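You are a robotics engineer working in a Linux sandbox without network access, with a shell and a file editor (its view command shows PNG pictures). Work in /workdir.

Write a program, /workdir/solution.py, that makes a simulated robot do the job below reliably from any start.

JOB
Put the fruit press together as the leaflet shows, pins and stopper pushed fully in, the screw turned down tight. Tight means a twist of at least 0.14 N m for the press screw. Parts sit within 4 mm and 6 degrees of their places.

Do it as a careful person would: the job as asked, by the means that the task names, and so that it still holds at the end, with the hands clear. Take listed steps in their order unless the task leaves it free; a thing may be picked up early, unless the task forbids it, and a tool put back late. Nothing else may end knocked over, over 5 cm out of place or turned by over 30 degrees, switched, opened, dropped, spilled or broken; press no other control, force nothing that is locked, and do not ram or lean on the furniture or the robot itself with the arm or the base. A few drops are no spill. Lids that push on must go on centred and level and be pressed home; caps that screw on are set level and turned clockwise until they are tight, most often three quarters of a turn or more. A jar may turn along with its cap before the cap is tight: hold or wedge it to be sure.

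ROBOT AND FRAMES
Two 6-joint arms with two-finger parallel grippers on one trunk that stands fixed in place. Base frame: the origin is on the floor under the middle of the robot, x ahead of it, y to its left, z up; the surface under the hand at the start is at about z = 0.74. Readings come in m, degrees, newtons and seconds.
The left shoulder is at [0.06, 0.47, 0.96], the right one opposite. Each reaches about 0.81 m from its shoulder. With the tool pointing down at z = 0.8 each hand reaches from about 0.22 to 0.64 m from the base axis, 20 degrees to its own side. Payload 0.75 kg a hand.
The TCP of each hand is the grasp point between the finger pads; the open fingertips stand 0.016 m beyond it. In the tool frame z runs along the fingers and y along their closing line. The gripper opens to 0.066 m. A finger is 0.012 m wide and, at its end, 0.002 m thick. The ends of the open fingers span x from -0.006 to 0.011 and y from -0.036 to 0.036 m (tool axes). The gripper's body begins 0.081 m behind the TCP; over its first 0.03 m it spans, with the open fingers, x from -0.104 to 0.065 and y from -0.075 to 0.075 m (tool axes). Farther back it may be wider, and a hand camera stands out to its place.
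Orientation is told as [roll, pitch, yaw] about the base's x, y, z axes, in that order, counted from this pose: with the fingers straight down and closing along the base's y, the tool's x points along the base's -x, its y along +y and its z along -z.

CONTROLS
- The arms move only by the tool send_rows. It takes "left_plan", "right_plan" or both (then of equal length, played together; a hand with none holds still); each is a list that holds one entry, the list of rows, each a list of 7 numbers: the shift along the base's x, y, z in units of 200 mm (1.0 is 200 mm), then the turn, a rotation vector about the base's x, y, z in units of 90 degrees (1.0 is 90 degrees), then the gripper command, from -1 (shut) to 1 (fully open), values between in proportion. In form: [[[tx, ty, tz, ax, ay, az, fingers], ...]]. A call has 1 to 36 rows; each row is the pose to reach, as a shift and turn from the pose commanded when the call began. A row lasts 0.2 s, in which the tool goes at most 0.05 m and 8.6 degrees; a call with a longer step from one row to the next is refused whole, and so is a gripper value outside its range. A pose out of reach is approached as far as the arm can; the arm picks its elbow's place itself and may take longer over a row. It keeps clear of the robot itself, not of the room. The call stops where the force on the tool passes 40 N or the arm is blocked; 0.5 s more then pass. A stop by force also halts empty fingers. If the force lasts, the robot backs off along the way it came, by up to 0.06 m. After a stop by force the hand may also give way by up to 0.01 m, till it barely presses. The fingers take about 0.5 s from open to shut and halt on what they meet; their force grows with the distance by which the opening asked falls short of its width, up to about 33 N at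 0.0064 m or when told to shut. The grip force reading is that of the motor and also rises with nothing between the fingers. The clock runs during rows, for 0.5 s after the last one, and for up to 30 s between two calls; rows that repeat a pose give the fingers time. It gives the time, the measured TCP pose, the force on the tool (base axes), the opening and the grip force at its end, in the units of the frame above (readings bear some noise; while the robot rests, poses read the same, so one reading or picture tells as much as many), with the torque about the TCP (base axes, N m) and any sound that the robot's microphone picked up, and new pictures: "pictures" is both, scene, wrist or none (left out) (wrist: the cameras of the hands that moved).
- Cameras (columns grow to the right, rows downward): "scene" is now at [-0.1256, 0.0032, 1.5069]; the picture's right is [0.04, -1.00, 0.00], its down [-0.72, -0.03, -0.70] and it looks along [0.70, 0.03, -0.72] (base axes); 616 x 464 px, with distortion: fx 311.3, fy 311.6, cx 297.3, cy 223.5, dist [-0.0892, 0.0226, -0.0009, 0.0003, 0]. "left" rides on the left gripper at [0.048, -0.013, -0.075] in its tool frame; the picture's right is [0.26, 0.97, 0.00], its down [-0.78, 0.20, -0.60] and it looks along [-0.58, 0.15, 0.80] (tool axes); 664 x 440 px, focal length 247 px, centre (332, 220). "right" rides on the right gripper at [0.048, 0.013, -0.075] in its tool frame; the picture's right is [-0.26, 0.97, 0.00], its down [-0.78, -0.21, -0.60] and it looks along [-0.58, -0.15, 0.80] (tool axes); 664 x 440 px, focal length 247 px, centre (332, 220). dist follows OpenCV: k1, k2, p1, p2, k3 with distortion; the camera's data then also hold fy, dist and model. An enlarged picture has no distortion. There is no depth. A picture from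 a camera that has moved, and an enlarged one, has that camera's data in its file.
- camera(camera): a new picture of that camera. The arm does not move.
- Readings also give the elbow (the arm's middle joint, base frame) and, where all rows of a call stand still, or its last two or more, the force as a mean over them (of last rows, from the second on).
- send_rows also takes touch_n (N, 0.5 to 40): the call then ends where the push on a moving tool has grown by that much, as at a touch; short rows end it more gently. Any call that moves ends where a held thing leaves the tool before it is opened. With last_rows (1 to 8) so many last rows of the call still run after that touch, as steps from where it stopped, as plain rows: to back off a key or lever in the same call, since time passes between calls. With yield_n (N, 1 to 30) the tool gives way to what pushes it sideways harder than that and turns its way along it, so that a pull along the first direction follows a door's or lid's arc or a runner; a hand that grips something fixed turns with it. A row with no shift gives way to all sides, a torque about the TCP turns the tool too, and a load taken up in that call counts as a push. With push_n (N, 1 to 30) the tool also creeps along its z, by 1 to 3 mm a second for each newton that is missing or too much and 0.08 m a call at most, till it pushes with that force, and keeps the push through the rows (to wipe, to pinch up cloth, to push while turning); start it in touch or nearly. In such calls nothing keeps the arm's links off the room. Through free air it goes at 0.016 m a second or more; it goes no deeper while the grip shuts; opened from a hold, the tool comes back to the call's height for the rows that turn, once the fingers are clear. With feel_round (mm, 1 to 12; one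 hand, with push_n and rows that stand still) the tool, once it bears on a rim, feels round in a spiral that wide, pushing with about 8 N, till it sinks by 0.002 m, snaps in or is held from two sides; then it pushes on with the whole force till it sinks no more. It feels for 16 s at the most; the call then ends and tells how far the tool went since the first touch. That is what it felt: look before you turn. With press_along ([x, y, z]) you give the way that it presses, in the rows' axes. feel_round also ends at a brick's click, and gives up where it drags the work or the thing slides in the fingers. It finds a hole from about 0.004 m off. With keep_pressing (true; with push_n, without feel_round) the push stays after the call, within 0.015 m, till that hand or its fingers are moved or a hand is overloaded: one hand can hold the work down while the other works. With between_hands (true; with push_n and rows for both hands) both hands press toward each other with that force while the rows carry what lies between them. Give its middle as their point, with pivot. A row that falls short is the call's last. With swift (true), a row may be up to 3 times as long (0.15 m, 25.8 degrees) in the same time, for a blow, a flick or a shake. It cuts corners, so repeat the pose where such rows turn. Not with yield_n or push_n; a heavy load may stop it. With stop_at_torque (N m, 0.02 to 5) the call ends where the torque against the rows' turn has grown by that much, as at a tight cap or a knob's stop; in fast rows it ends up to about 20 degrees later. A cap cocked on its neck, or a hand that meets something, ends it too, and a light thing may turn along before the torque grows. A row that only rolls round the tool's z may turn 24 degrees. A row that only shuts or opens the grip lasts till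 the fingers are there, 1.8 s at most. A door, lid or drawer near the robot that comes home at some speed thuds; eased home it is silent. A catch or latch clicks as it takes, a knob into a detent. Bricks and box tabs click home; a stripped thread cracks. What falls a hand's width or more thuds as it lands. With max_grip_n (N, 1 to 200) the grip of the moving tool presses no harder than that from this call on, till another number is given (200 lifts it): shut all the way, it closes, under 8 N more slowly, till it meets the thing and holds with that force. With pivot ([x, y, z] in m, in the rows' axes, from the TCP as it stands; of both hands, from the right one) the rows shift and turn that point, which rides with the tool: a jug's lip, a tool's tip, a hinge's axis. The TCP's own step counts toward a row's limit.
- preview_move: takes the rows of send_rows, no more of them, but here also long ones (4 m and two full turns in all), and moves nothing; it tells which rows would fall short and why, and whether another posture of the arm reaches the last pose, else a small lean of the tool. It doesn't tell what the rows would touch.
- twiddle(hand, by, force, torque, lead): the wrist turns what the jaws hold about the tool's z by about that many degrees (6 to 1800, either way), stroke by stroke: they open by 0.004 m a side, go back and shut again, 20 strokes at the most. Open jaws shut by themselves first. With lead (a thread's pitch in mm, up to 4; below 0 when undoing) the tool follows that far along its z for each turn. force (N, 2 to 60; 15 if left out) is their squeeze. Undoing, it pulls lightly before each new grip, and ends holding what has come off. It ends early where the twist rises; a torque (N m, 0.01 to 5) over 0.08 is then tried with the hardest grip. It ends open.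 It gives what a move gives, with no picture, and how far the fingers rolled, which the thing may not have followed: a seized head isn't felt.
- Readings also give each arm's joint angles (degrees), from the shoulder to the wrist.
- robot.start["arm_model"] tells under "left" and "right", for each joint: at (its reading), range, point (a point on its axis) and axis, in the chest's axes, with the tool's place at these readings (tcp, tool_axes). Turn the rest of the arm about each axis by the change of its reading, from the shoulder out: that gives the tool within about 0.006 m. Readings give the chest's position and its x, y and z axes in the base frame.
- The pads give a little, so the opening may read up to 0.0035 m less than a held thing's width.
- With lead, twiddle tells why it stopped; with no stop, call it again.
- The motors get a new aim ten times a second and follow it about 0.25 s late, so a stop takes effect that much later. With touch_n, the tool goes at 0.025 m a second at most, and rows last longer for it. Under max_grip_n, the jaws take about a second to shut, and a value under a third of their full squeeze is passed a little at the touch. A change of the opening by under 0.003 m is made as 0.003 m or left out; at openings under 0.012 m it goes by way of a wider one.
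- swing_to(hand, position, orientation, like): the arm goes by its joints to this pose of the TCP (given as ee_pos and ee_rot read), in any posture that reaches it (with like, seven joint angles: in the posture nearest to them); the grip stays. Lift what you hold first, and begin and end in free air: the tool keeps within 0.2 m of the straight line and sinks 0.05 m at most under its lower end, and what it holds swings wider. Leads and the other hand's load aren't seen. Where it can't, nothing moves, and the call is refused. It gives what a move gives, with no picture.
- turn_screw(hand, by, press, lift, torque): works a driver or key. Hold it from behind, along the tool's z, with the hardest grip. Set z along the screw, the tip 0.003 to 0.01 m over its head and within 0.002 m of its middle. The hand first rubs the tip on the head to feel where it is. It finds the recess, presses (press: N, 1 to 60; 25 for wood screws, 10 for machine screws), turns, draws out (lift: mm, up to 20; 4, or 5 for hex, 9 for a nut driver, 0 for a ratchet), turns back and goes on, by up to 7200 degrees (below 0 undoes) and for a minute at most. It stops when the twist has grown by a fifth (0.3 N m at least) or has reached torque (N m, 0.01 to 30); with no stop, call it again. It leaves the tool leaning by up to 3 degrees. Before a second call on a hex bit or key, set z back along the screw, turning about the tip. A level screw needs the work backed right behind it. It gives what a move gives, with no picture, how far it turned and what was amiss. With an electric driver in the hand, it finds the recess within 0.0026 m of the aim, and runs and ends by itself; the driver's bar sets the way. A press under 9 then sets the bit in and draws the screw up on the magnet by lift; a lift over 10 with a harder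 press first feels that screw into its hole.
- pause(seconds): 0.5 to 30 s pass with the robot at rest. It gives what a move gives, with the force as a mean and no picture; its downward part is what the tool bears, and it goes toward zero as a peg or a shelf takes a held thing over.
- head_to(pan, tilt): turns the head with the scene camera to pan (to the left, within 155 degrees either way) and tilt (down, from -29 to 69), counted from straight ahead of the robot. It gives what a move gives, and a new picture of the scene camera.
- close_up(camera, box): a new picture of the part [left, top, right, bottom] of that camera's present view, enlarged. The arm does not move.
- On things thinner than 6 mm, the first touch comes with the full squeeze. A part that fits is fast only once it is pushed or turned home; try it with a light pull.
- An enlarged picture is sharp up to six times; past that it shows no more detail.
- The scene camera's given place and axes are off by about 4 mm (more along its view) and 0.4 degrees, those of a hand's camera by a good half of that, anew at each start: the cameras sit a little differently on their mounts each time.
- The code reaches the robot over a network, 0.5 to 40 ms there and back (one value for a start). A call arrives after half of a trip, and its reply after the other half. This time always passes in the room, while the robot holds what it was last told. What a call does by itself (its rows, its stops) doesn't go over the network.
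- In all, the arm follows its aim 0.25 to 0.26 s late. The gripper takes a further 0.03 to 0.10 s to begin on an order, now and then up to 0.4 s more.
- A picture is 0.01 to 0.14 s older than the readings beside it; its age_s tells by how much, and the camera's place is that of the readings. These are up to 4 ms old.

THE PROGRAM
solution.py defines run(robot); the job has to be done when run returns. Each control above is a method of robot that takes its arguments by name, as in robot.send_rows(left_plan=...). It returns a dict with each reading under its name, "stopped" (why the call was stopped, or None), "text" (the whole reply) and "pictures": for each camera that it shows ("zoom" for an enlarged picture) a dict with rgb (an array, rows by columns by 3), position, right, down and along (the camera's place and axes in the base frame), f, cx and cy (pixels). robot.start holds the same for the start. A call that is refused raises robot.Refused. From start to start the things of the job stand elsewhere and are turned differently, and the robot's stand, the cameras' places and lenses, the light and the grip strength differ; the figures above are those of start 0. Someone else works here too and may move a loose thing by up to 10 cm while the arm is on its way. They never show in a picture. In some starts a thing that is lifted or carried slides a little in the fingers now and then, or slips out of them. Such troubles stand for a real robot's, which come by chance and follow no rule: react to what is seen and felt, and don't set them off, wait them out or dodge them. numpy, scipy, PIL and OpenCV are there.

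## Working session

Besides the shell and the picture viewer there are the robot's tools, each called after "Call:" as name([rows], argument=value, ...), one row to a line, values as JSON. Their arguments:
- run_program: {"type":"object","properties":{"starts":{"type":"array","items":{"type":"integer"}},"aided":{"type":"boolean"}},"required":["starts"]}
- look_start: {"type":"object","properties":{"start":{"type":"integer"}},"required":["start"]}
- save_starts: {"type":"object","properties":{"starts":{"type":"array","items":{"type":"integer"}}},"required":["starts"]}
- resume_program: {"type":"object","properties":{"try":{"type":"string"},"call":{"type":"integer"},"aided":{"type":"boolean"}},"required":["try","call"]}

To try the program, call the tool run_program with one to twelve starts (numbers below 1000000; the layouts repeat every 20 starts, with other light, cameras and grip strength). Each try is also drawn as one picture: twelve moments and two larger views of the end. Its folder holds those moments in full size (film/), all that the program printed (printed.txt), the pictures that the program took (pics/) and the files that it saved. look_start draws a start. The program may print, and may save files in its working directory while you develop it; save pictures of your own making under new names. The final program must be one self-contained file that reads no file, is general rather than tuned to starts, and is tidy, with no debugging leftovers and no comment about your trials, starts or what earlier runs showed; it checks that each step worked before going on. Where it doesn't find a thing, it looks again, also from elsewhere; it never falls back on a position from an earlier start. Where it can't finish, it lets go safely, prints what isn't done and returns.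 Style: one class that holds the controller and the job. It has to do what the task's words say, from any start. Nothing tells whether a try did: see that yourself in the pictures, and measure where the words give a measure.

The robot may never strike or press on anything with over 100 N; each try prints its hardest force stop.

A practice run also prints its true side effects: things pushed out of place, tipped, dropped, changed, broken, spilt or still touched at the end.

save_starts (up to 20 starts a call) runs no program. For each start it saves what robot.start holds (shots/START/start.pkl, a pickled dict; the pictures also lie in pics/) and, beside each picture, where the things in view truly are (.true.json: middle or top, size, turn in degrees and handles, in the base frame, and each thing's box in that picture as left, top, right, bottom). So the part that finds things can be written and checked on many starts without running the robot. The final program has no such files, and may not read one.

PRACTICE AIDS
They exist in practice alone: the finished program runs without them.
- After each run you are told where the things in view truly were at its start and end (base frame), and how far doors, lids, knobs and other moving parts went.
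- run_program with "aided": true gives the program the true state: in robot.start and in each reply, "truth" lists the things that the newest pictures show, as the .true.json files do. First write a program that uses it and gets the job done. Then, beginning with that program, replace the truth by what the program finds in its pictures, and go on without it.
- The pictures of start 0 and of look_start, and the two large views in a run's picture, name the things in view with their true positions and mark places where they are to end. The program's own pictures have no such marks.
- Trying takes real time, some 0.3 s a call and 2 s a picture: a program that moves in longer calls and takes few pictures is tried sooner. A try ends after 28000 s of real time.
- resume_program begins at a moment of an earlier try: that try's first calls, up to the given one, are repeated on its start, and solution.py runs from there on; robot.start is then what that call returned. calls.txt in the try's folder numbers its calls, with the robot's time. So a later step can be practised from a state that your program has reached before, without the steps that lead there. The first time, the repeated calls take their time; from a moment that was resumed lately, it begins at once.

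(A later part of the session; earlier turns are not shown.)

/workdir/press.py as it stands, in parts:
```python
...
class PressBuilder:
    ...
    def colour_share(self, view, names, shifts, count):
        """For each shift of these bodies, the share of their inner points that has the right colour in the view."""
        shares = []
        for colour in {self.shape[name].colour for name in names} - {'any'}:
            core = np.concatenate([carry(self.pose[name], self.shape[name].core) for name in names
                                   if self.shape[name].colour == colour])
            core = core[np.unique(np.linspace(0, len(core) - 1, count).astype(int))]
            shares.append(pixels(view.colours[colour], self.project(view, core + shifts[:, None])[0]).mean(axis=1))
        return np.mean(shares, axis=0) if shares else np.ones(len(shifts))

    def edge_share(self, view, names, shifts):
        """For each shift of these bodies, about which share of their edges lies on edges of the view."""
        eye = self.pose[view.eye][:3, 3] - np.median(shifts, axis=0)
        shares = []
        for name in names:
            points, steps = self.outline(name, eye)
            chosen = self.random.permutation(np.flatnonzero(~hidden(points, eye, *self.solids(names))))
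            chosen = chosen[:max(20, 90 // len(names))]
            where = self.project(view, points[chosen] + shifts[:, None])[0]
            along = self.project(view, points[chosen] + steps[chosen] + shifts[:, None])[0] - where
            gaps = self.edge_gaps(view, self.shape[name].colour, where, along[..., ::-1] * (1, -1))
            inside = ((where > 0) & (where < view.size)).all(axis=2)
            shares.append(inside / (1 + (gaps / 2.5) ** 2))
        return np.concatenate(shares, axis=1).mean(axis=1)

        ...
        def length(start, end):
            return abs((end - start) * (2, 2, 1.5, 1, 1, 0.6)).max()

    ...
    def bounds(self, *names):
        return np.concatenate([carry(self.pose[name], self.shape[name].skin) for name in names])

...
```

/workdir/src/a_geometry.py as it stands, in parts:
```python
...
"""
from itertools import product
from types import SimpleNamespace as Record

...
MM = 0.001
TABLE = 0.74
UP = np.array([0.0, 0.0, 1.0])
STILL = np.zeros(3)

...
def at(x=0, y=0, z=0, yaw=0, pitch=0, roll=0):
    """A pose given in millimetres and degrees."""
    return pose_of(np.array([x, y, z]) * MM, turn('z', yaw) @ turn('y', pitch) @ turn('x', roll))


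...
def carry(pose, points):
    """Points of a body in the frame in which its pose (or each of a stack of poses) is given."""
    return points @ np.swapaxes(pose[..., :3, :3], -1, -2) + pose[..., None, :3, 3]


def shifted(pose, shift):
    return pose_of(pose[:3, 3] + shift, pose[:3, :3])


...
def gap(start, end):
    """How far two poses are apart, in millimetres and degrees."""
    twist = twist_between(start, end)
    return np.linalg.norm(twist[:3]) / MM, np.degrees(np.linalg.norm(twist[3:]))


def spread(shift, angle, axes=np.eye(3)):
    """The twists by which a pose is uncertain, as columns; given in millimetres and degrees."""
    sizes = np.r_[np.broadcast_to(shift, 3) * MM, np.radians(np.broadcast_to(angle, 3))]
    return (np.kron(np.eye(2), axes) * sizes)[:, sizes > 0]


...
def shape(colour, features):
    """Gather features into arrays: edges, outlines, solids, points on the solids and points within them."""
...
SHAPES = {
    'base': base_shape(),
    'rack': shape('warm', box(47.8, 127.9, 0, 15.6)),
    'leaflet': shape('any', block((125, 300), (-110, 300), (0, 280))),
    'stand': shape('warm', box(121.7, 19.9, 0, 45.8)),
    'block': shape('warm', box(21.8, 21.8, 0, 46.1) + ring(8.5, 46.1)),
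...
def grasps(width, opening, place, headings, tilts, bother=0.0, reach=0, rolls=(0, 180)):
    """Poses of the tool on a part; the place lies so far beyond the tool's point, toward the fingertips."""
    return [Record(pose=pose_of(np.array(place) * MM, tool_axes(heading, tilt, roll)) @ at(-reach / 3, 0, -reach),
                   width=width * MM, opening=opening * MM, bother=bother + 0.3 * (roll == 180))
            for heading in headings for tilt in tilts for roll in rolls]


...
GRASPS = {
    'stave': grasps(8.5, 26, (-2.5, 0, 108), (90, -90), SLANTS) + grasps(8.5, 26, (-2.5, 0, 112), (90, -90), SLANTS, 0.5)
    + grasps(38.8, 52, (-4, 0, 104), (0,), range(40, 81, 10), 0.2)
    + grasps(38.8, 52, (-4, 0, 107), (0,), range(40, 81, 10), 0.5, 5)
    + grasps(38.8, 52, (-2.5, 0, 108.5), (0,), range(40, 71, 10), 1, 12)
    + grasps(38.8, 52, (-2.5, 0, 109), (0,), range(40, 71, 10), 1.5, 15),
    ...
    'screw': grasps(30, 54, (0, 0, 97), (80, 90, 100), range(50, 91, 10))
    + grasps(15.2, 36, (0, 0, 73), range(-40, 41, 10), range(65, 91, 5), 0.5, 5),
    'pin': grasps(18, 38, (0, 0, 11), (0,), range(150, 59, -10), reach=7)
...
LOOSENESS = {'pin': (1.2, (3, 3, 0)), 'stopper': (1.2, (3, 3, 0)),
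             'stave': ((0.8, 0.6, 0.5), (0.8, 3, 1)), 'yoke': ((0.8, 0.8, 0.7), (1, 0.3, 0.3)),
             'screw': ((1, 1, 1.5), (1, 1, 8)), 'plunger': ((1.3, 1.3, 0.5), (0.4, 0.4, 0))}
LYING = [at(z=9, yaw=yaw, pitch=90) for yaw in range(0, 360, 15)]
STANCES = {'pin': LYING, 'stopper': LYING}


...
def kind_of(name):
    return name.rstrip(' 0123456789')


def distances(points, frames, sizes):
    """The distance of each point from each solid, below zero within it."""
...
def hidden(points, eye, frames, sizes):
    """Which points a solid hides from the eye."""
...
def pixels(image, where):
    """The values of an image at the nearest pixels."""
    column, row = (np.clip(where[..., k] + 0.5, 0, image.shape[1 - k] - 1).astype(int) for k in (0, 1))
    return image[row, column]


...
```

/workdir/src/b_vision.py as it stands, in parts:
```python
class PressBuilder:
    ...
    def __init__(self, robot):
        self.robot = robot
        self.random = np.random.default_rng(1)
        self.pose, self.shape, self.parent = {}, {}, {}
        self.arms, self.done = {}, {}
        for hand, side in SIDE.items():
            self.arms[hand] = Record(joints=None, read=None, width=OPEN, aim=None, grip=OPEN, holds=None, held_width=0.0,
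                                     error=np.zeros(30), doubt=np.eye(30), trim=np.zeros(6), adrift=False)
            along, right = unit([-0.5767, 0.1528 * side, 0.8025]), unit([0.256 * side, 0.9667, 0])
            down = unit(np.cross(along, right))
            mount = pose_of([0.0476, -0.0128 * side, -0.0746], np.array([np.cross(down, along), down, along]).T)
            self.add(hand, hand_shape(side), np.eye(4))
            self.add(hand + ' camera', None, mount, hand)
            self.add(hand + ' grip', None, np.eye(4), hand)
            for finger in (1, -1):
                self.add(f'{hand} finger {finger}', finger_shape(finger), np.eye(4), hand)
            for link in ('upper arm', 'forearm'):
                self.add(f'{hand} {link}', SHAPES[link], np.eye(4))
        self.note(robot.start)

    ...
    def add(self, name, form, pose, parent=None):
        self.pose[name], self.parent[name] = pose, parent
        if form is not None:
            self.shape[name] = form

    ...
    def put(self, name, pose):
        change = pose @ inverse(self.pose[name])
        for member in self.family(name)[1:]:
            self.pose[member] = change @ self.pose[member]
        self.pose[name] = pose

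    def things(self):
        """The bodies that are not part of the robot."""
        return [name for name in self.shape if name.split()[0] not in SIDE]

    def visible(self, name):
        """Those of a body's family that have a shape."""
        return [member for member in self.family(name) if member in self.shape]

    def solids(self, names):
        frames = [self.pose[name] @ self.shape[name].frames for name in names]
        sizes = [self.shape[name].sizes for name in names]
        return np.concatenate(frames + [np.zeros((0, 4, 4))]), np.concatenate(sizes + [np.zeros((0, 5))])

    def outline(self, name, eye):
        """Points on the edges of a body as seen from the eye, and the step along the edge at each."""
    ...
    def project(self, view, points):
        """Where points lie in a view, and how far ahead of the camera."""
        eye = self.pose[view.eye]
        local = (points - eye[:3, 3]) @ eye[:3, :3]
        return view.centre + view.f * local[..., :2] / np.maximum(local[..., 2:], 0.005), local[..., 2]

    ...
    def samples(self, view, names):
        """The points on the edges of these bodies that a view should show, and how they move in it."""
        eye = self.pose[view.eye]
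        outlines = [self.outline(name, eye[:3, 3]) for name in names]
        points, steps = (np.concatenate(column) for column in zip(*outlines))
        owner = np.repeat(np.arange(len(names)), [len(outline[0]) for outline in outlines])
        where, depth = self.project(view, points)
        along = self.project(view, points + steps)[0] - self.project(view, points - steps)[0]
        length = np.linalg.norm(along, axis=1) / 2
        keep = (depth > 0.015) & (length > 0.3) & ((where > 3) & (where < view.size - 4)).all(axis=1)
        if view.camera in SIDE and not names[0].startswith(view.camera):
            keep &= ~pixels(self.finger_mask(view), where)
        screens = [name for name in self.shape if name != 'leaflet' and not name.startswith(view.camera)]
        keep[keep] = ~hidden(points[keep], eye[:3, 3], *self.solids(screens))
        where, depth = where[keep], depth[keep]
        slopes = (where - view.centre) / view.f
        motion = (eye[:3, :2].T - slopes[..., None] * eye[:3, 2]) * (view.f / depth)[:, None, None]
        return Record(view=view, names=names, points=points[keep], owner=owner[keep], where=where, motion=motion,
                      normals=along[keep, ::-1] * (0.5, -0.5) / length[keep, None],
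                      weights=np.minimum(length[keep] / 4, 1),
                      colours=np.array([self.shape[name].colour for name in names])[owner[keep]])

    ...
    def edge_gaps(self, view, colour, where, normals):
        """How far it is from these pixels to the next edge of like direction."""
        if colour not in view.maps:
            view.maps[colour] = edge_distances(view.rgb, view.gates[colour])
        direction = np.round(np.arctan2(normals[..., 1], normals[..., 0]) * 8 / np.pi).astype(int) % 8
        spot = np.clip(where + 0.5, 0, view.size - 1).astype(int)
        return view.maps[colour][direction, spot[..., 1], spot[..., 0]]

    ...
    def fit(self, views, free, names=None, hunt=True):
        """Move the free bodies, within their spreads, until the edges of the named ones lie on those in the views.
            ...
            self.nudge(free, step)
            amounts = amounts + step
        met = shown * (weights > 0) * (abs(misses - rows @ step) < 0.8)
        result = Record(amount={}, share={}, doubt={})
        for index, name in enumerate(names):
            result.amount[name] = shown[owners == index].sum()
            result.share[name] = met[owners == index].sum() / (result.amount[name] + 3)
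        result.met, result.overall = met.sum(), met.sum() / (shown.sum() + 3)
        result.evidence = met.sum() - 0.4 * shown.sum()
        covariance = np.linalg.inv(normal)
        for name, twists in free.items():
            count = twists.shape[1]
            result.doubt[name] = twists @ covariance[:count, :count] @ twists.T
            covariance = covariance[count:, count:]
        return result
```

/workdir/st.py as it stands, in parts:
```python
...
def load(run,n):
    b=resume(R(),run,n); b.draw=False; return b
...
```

View /workdir/tmp/m.png

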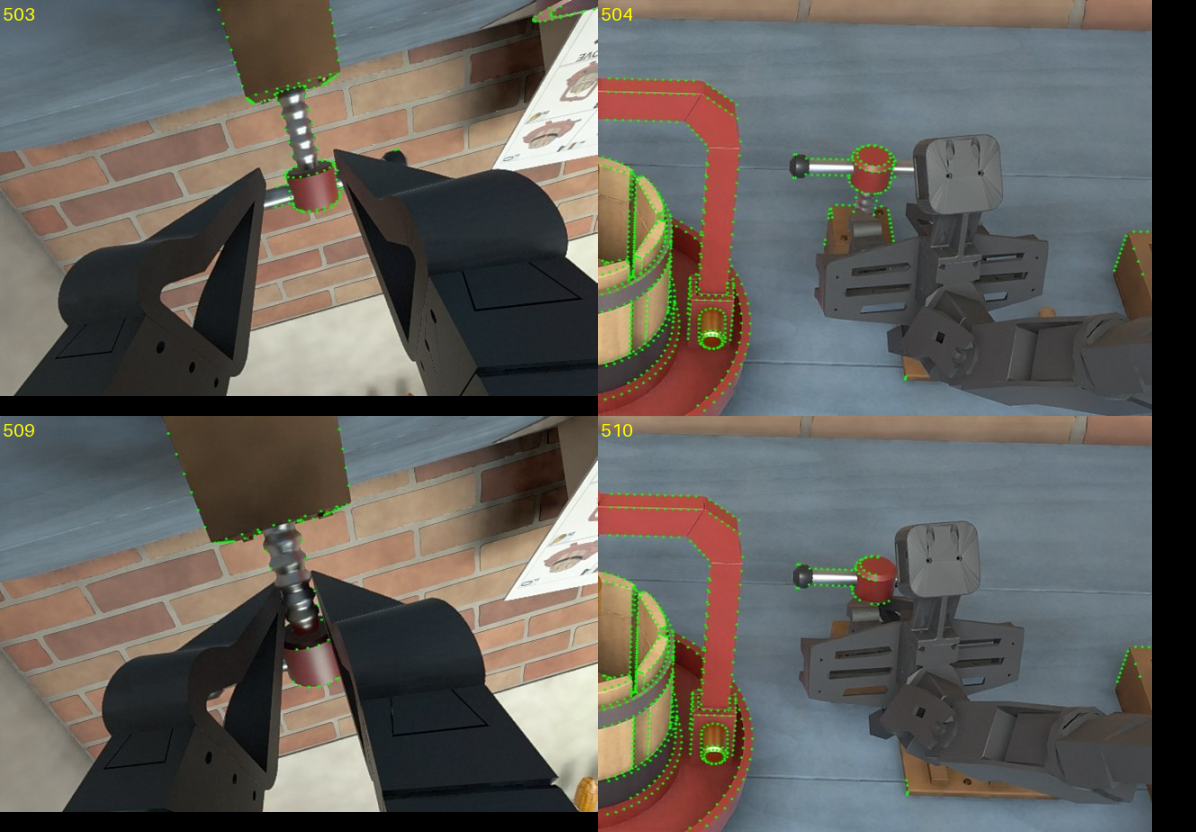

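```bash
cd /workdir; cp -r src old/src_036; python - <<'E'
import re
def sub(path, old, new, count=1):
    s=open(path).read()
    assert s.count(old)>=1, (path, old[:60])
    open(path,'w').write(s.replace(old,new,count))
g='src/a_geometry.py'
sub(g,"grasps(15.2, 36, (0, 0, 73),","grasps(15.2, 36, (0, 0, 64),")
sub(g,"from itertools import product\n","from collections import Counter\nfrom itertools import product\n")
sub(g,'''LYING = [at(z=9, yaw=yaw, pitch=90) for yaw in range(0, 360, 15)]
STANCES = {'pin': LYING, 'stopper': LYING}
''','''

def stances(kind, pitches, spins=(0,)):
    """Poses of a part that touches a level surface under its middle, turned every way."""
    poses = []
    for pitch, spin in product(pitches, spins):
        for yaw in range(0, 360, 15) if pitch % 180 or len(spins) > 1 else (0,):
            pose = at(yaw=yaw, pitch=pitch) @ at(yaw=spin)
            skin = carry(pose, SHAPES[kind].skin)
            poses.append(shifted(pose, -np.r_[skin[:, :2].mean(axis=0), skin[:, 2].min()]))
    return poses


FACING = [at(yaw=yaw) for yaw in range(-40, 41, 10)]
STEADY = {'stave': stances('stave', (90,), (0, 180)), 'plunger': stances('plunger', (0, 107)),
          'cap': stances('cap', (0, 180, 90)), 'yoke': stances('yoke', (87,), (90, -90)),
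          'screw': stances('screw', (94,), (0, 180)), 'pin': stances('pin', (90,)), 'stopper': stances('stopper', (90,)),
          'wide hoop': stances('wide hoop', (0,)), 'narrow hoop': stances('narrow hoop', (0,))}
PROPPED = {'stave': stances('stave', (10, 40, 70, 110, 140, 170), (0, 180)) + stances('stave', (65, 90, 115), (90, -90)),
           'plunger': stances('plunger', (20, 45, 70, 90, 125)), 'cap': stances('cap', (30, 60, 120, 150)),
           'yoke': stances('yoke', (15, 40, 65, 110), (90, 60, 120)),
           'screw': stances('screw', (20, 45, 70, 94, 120), (0, 45, 90, 135)),
           'pin': stances('pin', (0, 45, 70, 110, 135)), 'stopper': stances('stopper', (0, 45, 70, 110, 135)),
           'wide hoop': stances('wide hoop', (15, 35, 60, 90)), 'narrow hoop': stances('narrow hoop', (15, 35, 60, 90))}
''')
b='src/b_vision.py'
sub(b,"""        self.arms, self.done = {}, {}
""","""        self.arms, self.done, self.strayed, self.tried = {}, {}, set(), Counter()
        self.ready = self.tight = False
""")
sub(b,"""                      normals=along[keep, ::-1] * (0.5, -0.5) / length[keep, None],
""","""                      steps=along[keep] / 2, normals=along[keep, ::-1] * (0.5, -0.5) / length[keep, None],
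""")
sub(b,"""    def visible(self, name):""","""    def others(self, name):
        \"\"\"The things that do not belong to this one.\"\"\"
        return [thing for thing in self.things() if thing not in self.family(name)]

    def visible(self, name):""")
sub(b,"""        result.evidence = met.sum() - 0.4 * shown.sum()
""","""        result.shown, result.evidence = shown.sum(), met.sum() - 0.4 * shown.sum()
""")
E
cat > src/c_search.py <<'E'

    def looseness(self, name):
        """The twists by which a thing that nothing holds may be off its known pose."""
        sizes = (2.5, 3) if name in self.strayed else LOOSENESS.get(kind_of(name), (1.2, (1.5, 1.5, 0)))
        return spread(*sizes if kind_of(name) in GRASPS else ((1, 1, 0), (0, 0, 0.5)), self.pose[name][:3, :3])

    def review(self, views, name, guesses, enough=0.8):
        """Fit a thing from each of these poses, keep the best fit and return it."""
        found = []
        for pose in guesses:
            self.put(name, pose)
            result = self.fit(views, {name: self.looseness(name)}, self.visible(name))
            found.append((result.evidence - 2 * bool(found), result, self.pose[name]))
            if result.overall > enough and result.met > 40:
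                break
        _, result, pose = max(found, key=lambda match: match[0])
        self.put(name, pose)
        return result

    def unexplained(self, view, name):
        """The view without the edges that belong to other things."""
        known = np.zeros(view.size[::-1], np.uint8)
        if self.others(name):
            seen = self.samples(view, self.others(name))
            ends = np.stack([seen.where - 0.6 * seen.steps, seen.where + 0.6 * seen.steps], axis=1)
            cv2.polylines(known, ends.round().astype(np.int32), False, 1, 3)
        return Record(**vars(view) | {'maps': {}, 'gates': {colour: gate & (known == 0)
                                                            for colour, gate in view.gates.items()}})

    def relief(self, name, corner, size):
        """How high the other things rise over the table, in square cells that begin at a corner."""
        cells = np.stack(np.meshgrid(*[np.arange(0, side, CELL) for side in size], [0], indexing='ij'), axis=-1)
        heights = np.zeros(cells.shape[:2])
        for frame, sizes in zip(*self.solids(self.others(name))):
            inside = distances(cells.reshape(-1, 3) + [*corner, frame[2, 3]], frame[None], sizes[None]) < -MM
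            top = frame[2, 3] + abs(frame[2, :3]) @ sizes[:3] - TABLE
            heights = np.maximum(heights, top * inside.reshape(heights.shape))
        return heights

    def search(self, name, view, middle, reach, stances, tries):
        """Look for a thing that rests in one of these stances on whatever lies within reach of the middle.

        Returns the best matches, each as its merit and its pose. The model is left as it was.
        """
        known, family, middle = self.pose[name], self.family(name), np.r_[middle[:2], TABLE]
        self.put(name, at())
        view, border = self.unexplained(view, name), np.add(reach, (0.16, 0.16))
        heights = self.relief(name, middle[:2] - border, 2 * border)
        step = np.clip(3 * np.linalg.norm(self.pose[view.eye][:3, 3] - middle) / view.f, 0.003, 0.005)
        ticks = [np.arange(-half, half + 1e-6, step) for half in np.broadcast_to(reach, 2)]
        grid = np.stack(np.meshgrid(*ticks, [0]), axis=-1).reshape(-1, 3)
        leads = []
        for stance in stances:
            self.put(name, shifted(stance, middle))
            feet = self.random.permutation(self.bounds(name) - middle)[:50]
            under = np.clip((feet[:, :2] + grid[:, None, :2] + border) / CELL + 0.5, 0, np.subtract(heights.shape, 1))
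            rise = np.maximum(heights[tuple(under.astype(int).T)].T - feet[:, 2], 0).max(axis=1)
            shifts = (grid + rise[:, None] * UP)[rise < (0.15 if len(stances) > len(FACING) else MM)]
            shifts = shifts[self.colour_share(view, family, shifts, 6) > 0.4]
            colour = self.colour_share(view, family, shifts, 40)
            shifts, colour = shifts[colour > 0.5], colour[colour > 0.5]
            if len(shifts):
                score = colour + 2 * self.edge_share(view, family, shifts) - shifts[:, 2]
                leads += [(score[k], shifted(self.pose[name], shifts[k])) for k in np.argsort(-score)[:100]]
        leads.sort(key=lambda lead: -lead[0])
        tried, found = [], []
        for _, pose in leads:
            if len(tried) < tries and all(max(np.divide(gap(pose, other), (12, 25))) > 1 for other in tried):
                tried.append(pose)
                self.put(name, pose)
                doubt = spread((3, 3, 0), (0, 0, 6 * (len(stances) > 1))) if pose[2, 2] > 0.999 else spread(3, 7)
                result = self.fit([view], {name: doubt}, family)
                merit = result.overall * self.colour_share(view, family, np.zeros((1, 3)), 40)[0]
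                found.append((merit * min(1, result.shown / 25), self.pose[name]))
        self.put(name, known)
        return sorted(found, key=lambda match: -match[0])

    def colour_share(self, view, names, shifts, count):
        """For each shift of these bodies, the share of their inner points that has the right colour in the view."""
        shares = []
        for colour in {self.shape[name].colour for name in names} - {'any'}:
            core = np.concatenate([carry(self.pose[name], self.shape[name].core) for name in names
                                   if self.shape[name].colour == colour])
            core = core[np.unique(np.linspace(0, len(core) - 1, count).astype(int))]
            shares.append(pixels(view.colours[colour], self.project(view, core + shifts[:, None])[0]).mean(axis=1))
        return np.mean(shares, axis=0) if shares else np.ones(len(shifts))

    def edge_share(self, view, names, shifts):
        """For each shift of these bodies, about which share of their edges lies on edges of the view."""
        eye = self.pose[view.eye][:3, 3] - np.median(shifts, axis=0)
        shares = []
        for name in names:
            points, steps = self.outline(name, eye)
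            chosen = self.random.permutation(np.flatnonzero(~hidden(points, eye, *self.solids(names))))
            chosen = chosen[:max(20, 90 // len(names))]
            where = self.project(view, points[chosen] + shifts[:, None])[0]
            along = self.project(view, points[chosen] + steps[chosen] + shifts[:, None])[0] - where
            gaps = self.edge_gaps(view, self.shape[name].colour, where, along[..., ::-1] * (1, -1))
            inside = ((where > 0) & (where < view.size)).all(axis=2)
            shares.append(inside / (1 + (gaps / 2.5) ** 2))
        return np.concatenate(shares, axis=1).mean(axis=1)
E
sed -i 's/^STILL = np.zeros(3)$/STILL = np.zeros(3)\nCELL = 0.003/' src/a_geometry.py
python - <<'E'
import json,glob
for s in range(20):
    f=glob.glob(f'/workdir/shots/{s}/pics/*scene*.true.json')
    if not f: continue
    t=json.load(open(f[0])); t=t if isinstance(t,list) else t.get('things',t)
    if s==0: print(t[0])
    print(s,[(x['name'][:11],[round(v*1e3) for v in (x.get('middle') or x.get('top'))[:2]]) for x in t if any(w in x['name'] for w in('hoop','plunger','cap'))])
E
```

```text
{'name': 'basket stave', 'centre': [0.6, 0.441, 0.801], 'size': [0.039, 0.014, 0.115], 'yaw': -90.0, 'tilt': 0, 'foot_top_z': [0.744, 0.859], 'box': [162, 198, 182, 223]}Traceback (most recent call last):
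  File "<stdin>", line 7, in <module>
TypeError: 'NoneType' object is not subscriptable
```

```bash
cd /workdir; python - <<'E'
import json,glob
for s in range(20):
    f=glob.glob(f'/workdir/shots/{s}/pics/*scene*.true.json')
    if not f: continue
    t=json.load(open(f[0])); t=t if isinstance(t,list) else t.get('things',t)
    print(s,*[(x['name'][:6],*[round(v*1e3) for v in x['centre'][:2]]) for x in t if any(w in x['name'] for w in('hoop','plunger','cap'))])
E
ls runs/036_start21/pics | head -30; cat runs/036_start21/pics/00[5-9]*zoom*.json | head -20
```

```text
0 ('wide b', 382, 277) ('narrow', 384, 468) ('press ', 360, -65) ('thrust', 468, -287)
1 ('wide b', 403, 271) ('narrow', 389, 448) ('press ', 443, -168) ('thrust', 536, -295)
2 ('wide b', 388, 176) ('narrow', 369, 376) ('press ', 479, -166) ('thrust', 510, -297)
3 ('wide b', 383, 272) ('narrow', 411, 489) ('press ', 389, -122) ('thrust', 433, -251)
4 ('wide b', 431, 220) ('narrow', 467, 423) ('press ', 457, -114) ('thrust', 498, -301)
5 ('wide b', 391, 148) ('narrow', 414, 398) ('press ', 440, -134) ('thrust', 475, -252)
6 ('wide b', 453, 244) ('narrow', 405, 447) ('press ', 402, -109) ('thrust', 391, -292)
7 ('wide b', 398, 287) ('narrow', 397, 482) ('press ', 458, -126) ('thrust', 505, -229)
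8 ('wide b', 442, 295) ('narrow', 459, 478) ('press ', 426, -99) ('thrust', 401, -294)
9 ('wide b', 358, 153) ('narrow', 439, 429) ('press ', 422, -172) ('thrust', 475, -295)
10 ('wide b', 424, 270) ('narrow', 360, 468) ('press ', 347, -51) ('thrust', 534, -256)
11 ('wide b', 410, 212) ('narrow', 482, 414) ('press ', 439, -105) ('thrust', 461, -329)
12 ('wide b', 404, 164) ('narrow', 348, 368) ('press ', 341, -113) ('thrust', 517, -208)
13 ('wide b', 392, 257) ('narrow', 370, 434) ('press ', 502, -147) ('thrust', 419, -257)
14 ('wide b', 383, 175) ('narrow', 407, 381) ('press ', 398, -124) ('thrust', 498, -247)
15 ('wide b', 391, 154) ('narrow', 457, 437) ('press ', 368, -134) ('thrust', 440, -271)
16 ('wide b', 365, 210) ('narrow', 448, 410) ('press ', 370, -94) ('thrust', 521, -264)
17 ('wide b', 400, 260) ('narrow', 457, 482) ('press ', 398, -125) ('thrust', 459, -282)
18 ('wide b', 448, 228) ('narrow', 452, 406) ('press ', 387, -160) ('thrust', 472, -309)
19 ('wide b', 470, 242) ('narrow', 471, 492) ('press ', 512, -115) ('thrust', 488, -272)
000_left.json
000_left.png
000_right.json
000_right.png
000_scene.json
000_scene.png
006_scene.json
006_scene.png
007_zoom.json
007_zoom.png
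008_zoom.json
008_zoom.png
009_zoom.json
009_zoom.png
010_zoom.json
010_zoom.png
012_zoom.json
012_zoom.png
013_zoom.json
013_zoom.png
014_zoom.json
014_zoom.png
015_zoom.json
015_zoom.png
016_zoom.json
016_zoom.png
017_zoom.json
017_zoom.png
018_zoom.json
018_zoom.png
{"position": [-0.1226, 0.0031, 1.5125], "right": [0.0364, -0.9993, 0.0], "down": [-0.6692, -0.0244, -0.7427], "along": [0.7422, 0.027, -0.6696], "f": 798.4, "cx": -56.7, "cy": 97.1, "age_s": 0.026}{"position": [-0.1226, 0.0031, 1.5125], "right": [0.0364, -0.9993, 0.0], "down": [-0.6691, -0.0244, -0.7427], "along": [0.7422, 0.027, -0.6696], "f": 823.7, "cx": 319.8, "cy": 101.5, "age_s": 0.026}{"position": [-0.1226, 0.0031, 1.5125], "right": [0.0364, -0.9993, 0.0], "down": [-0.6691, -0.0244, -0.7427], "along": [0.7422, 0.027, -0.6696], "f": 803.3, "cx": 672.0, "cy": 107.7, "age_s": 0.049}
```

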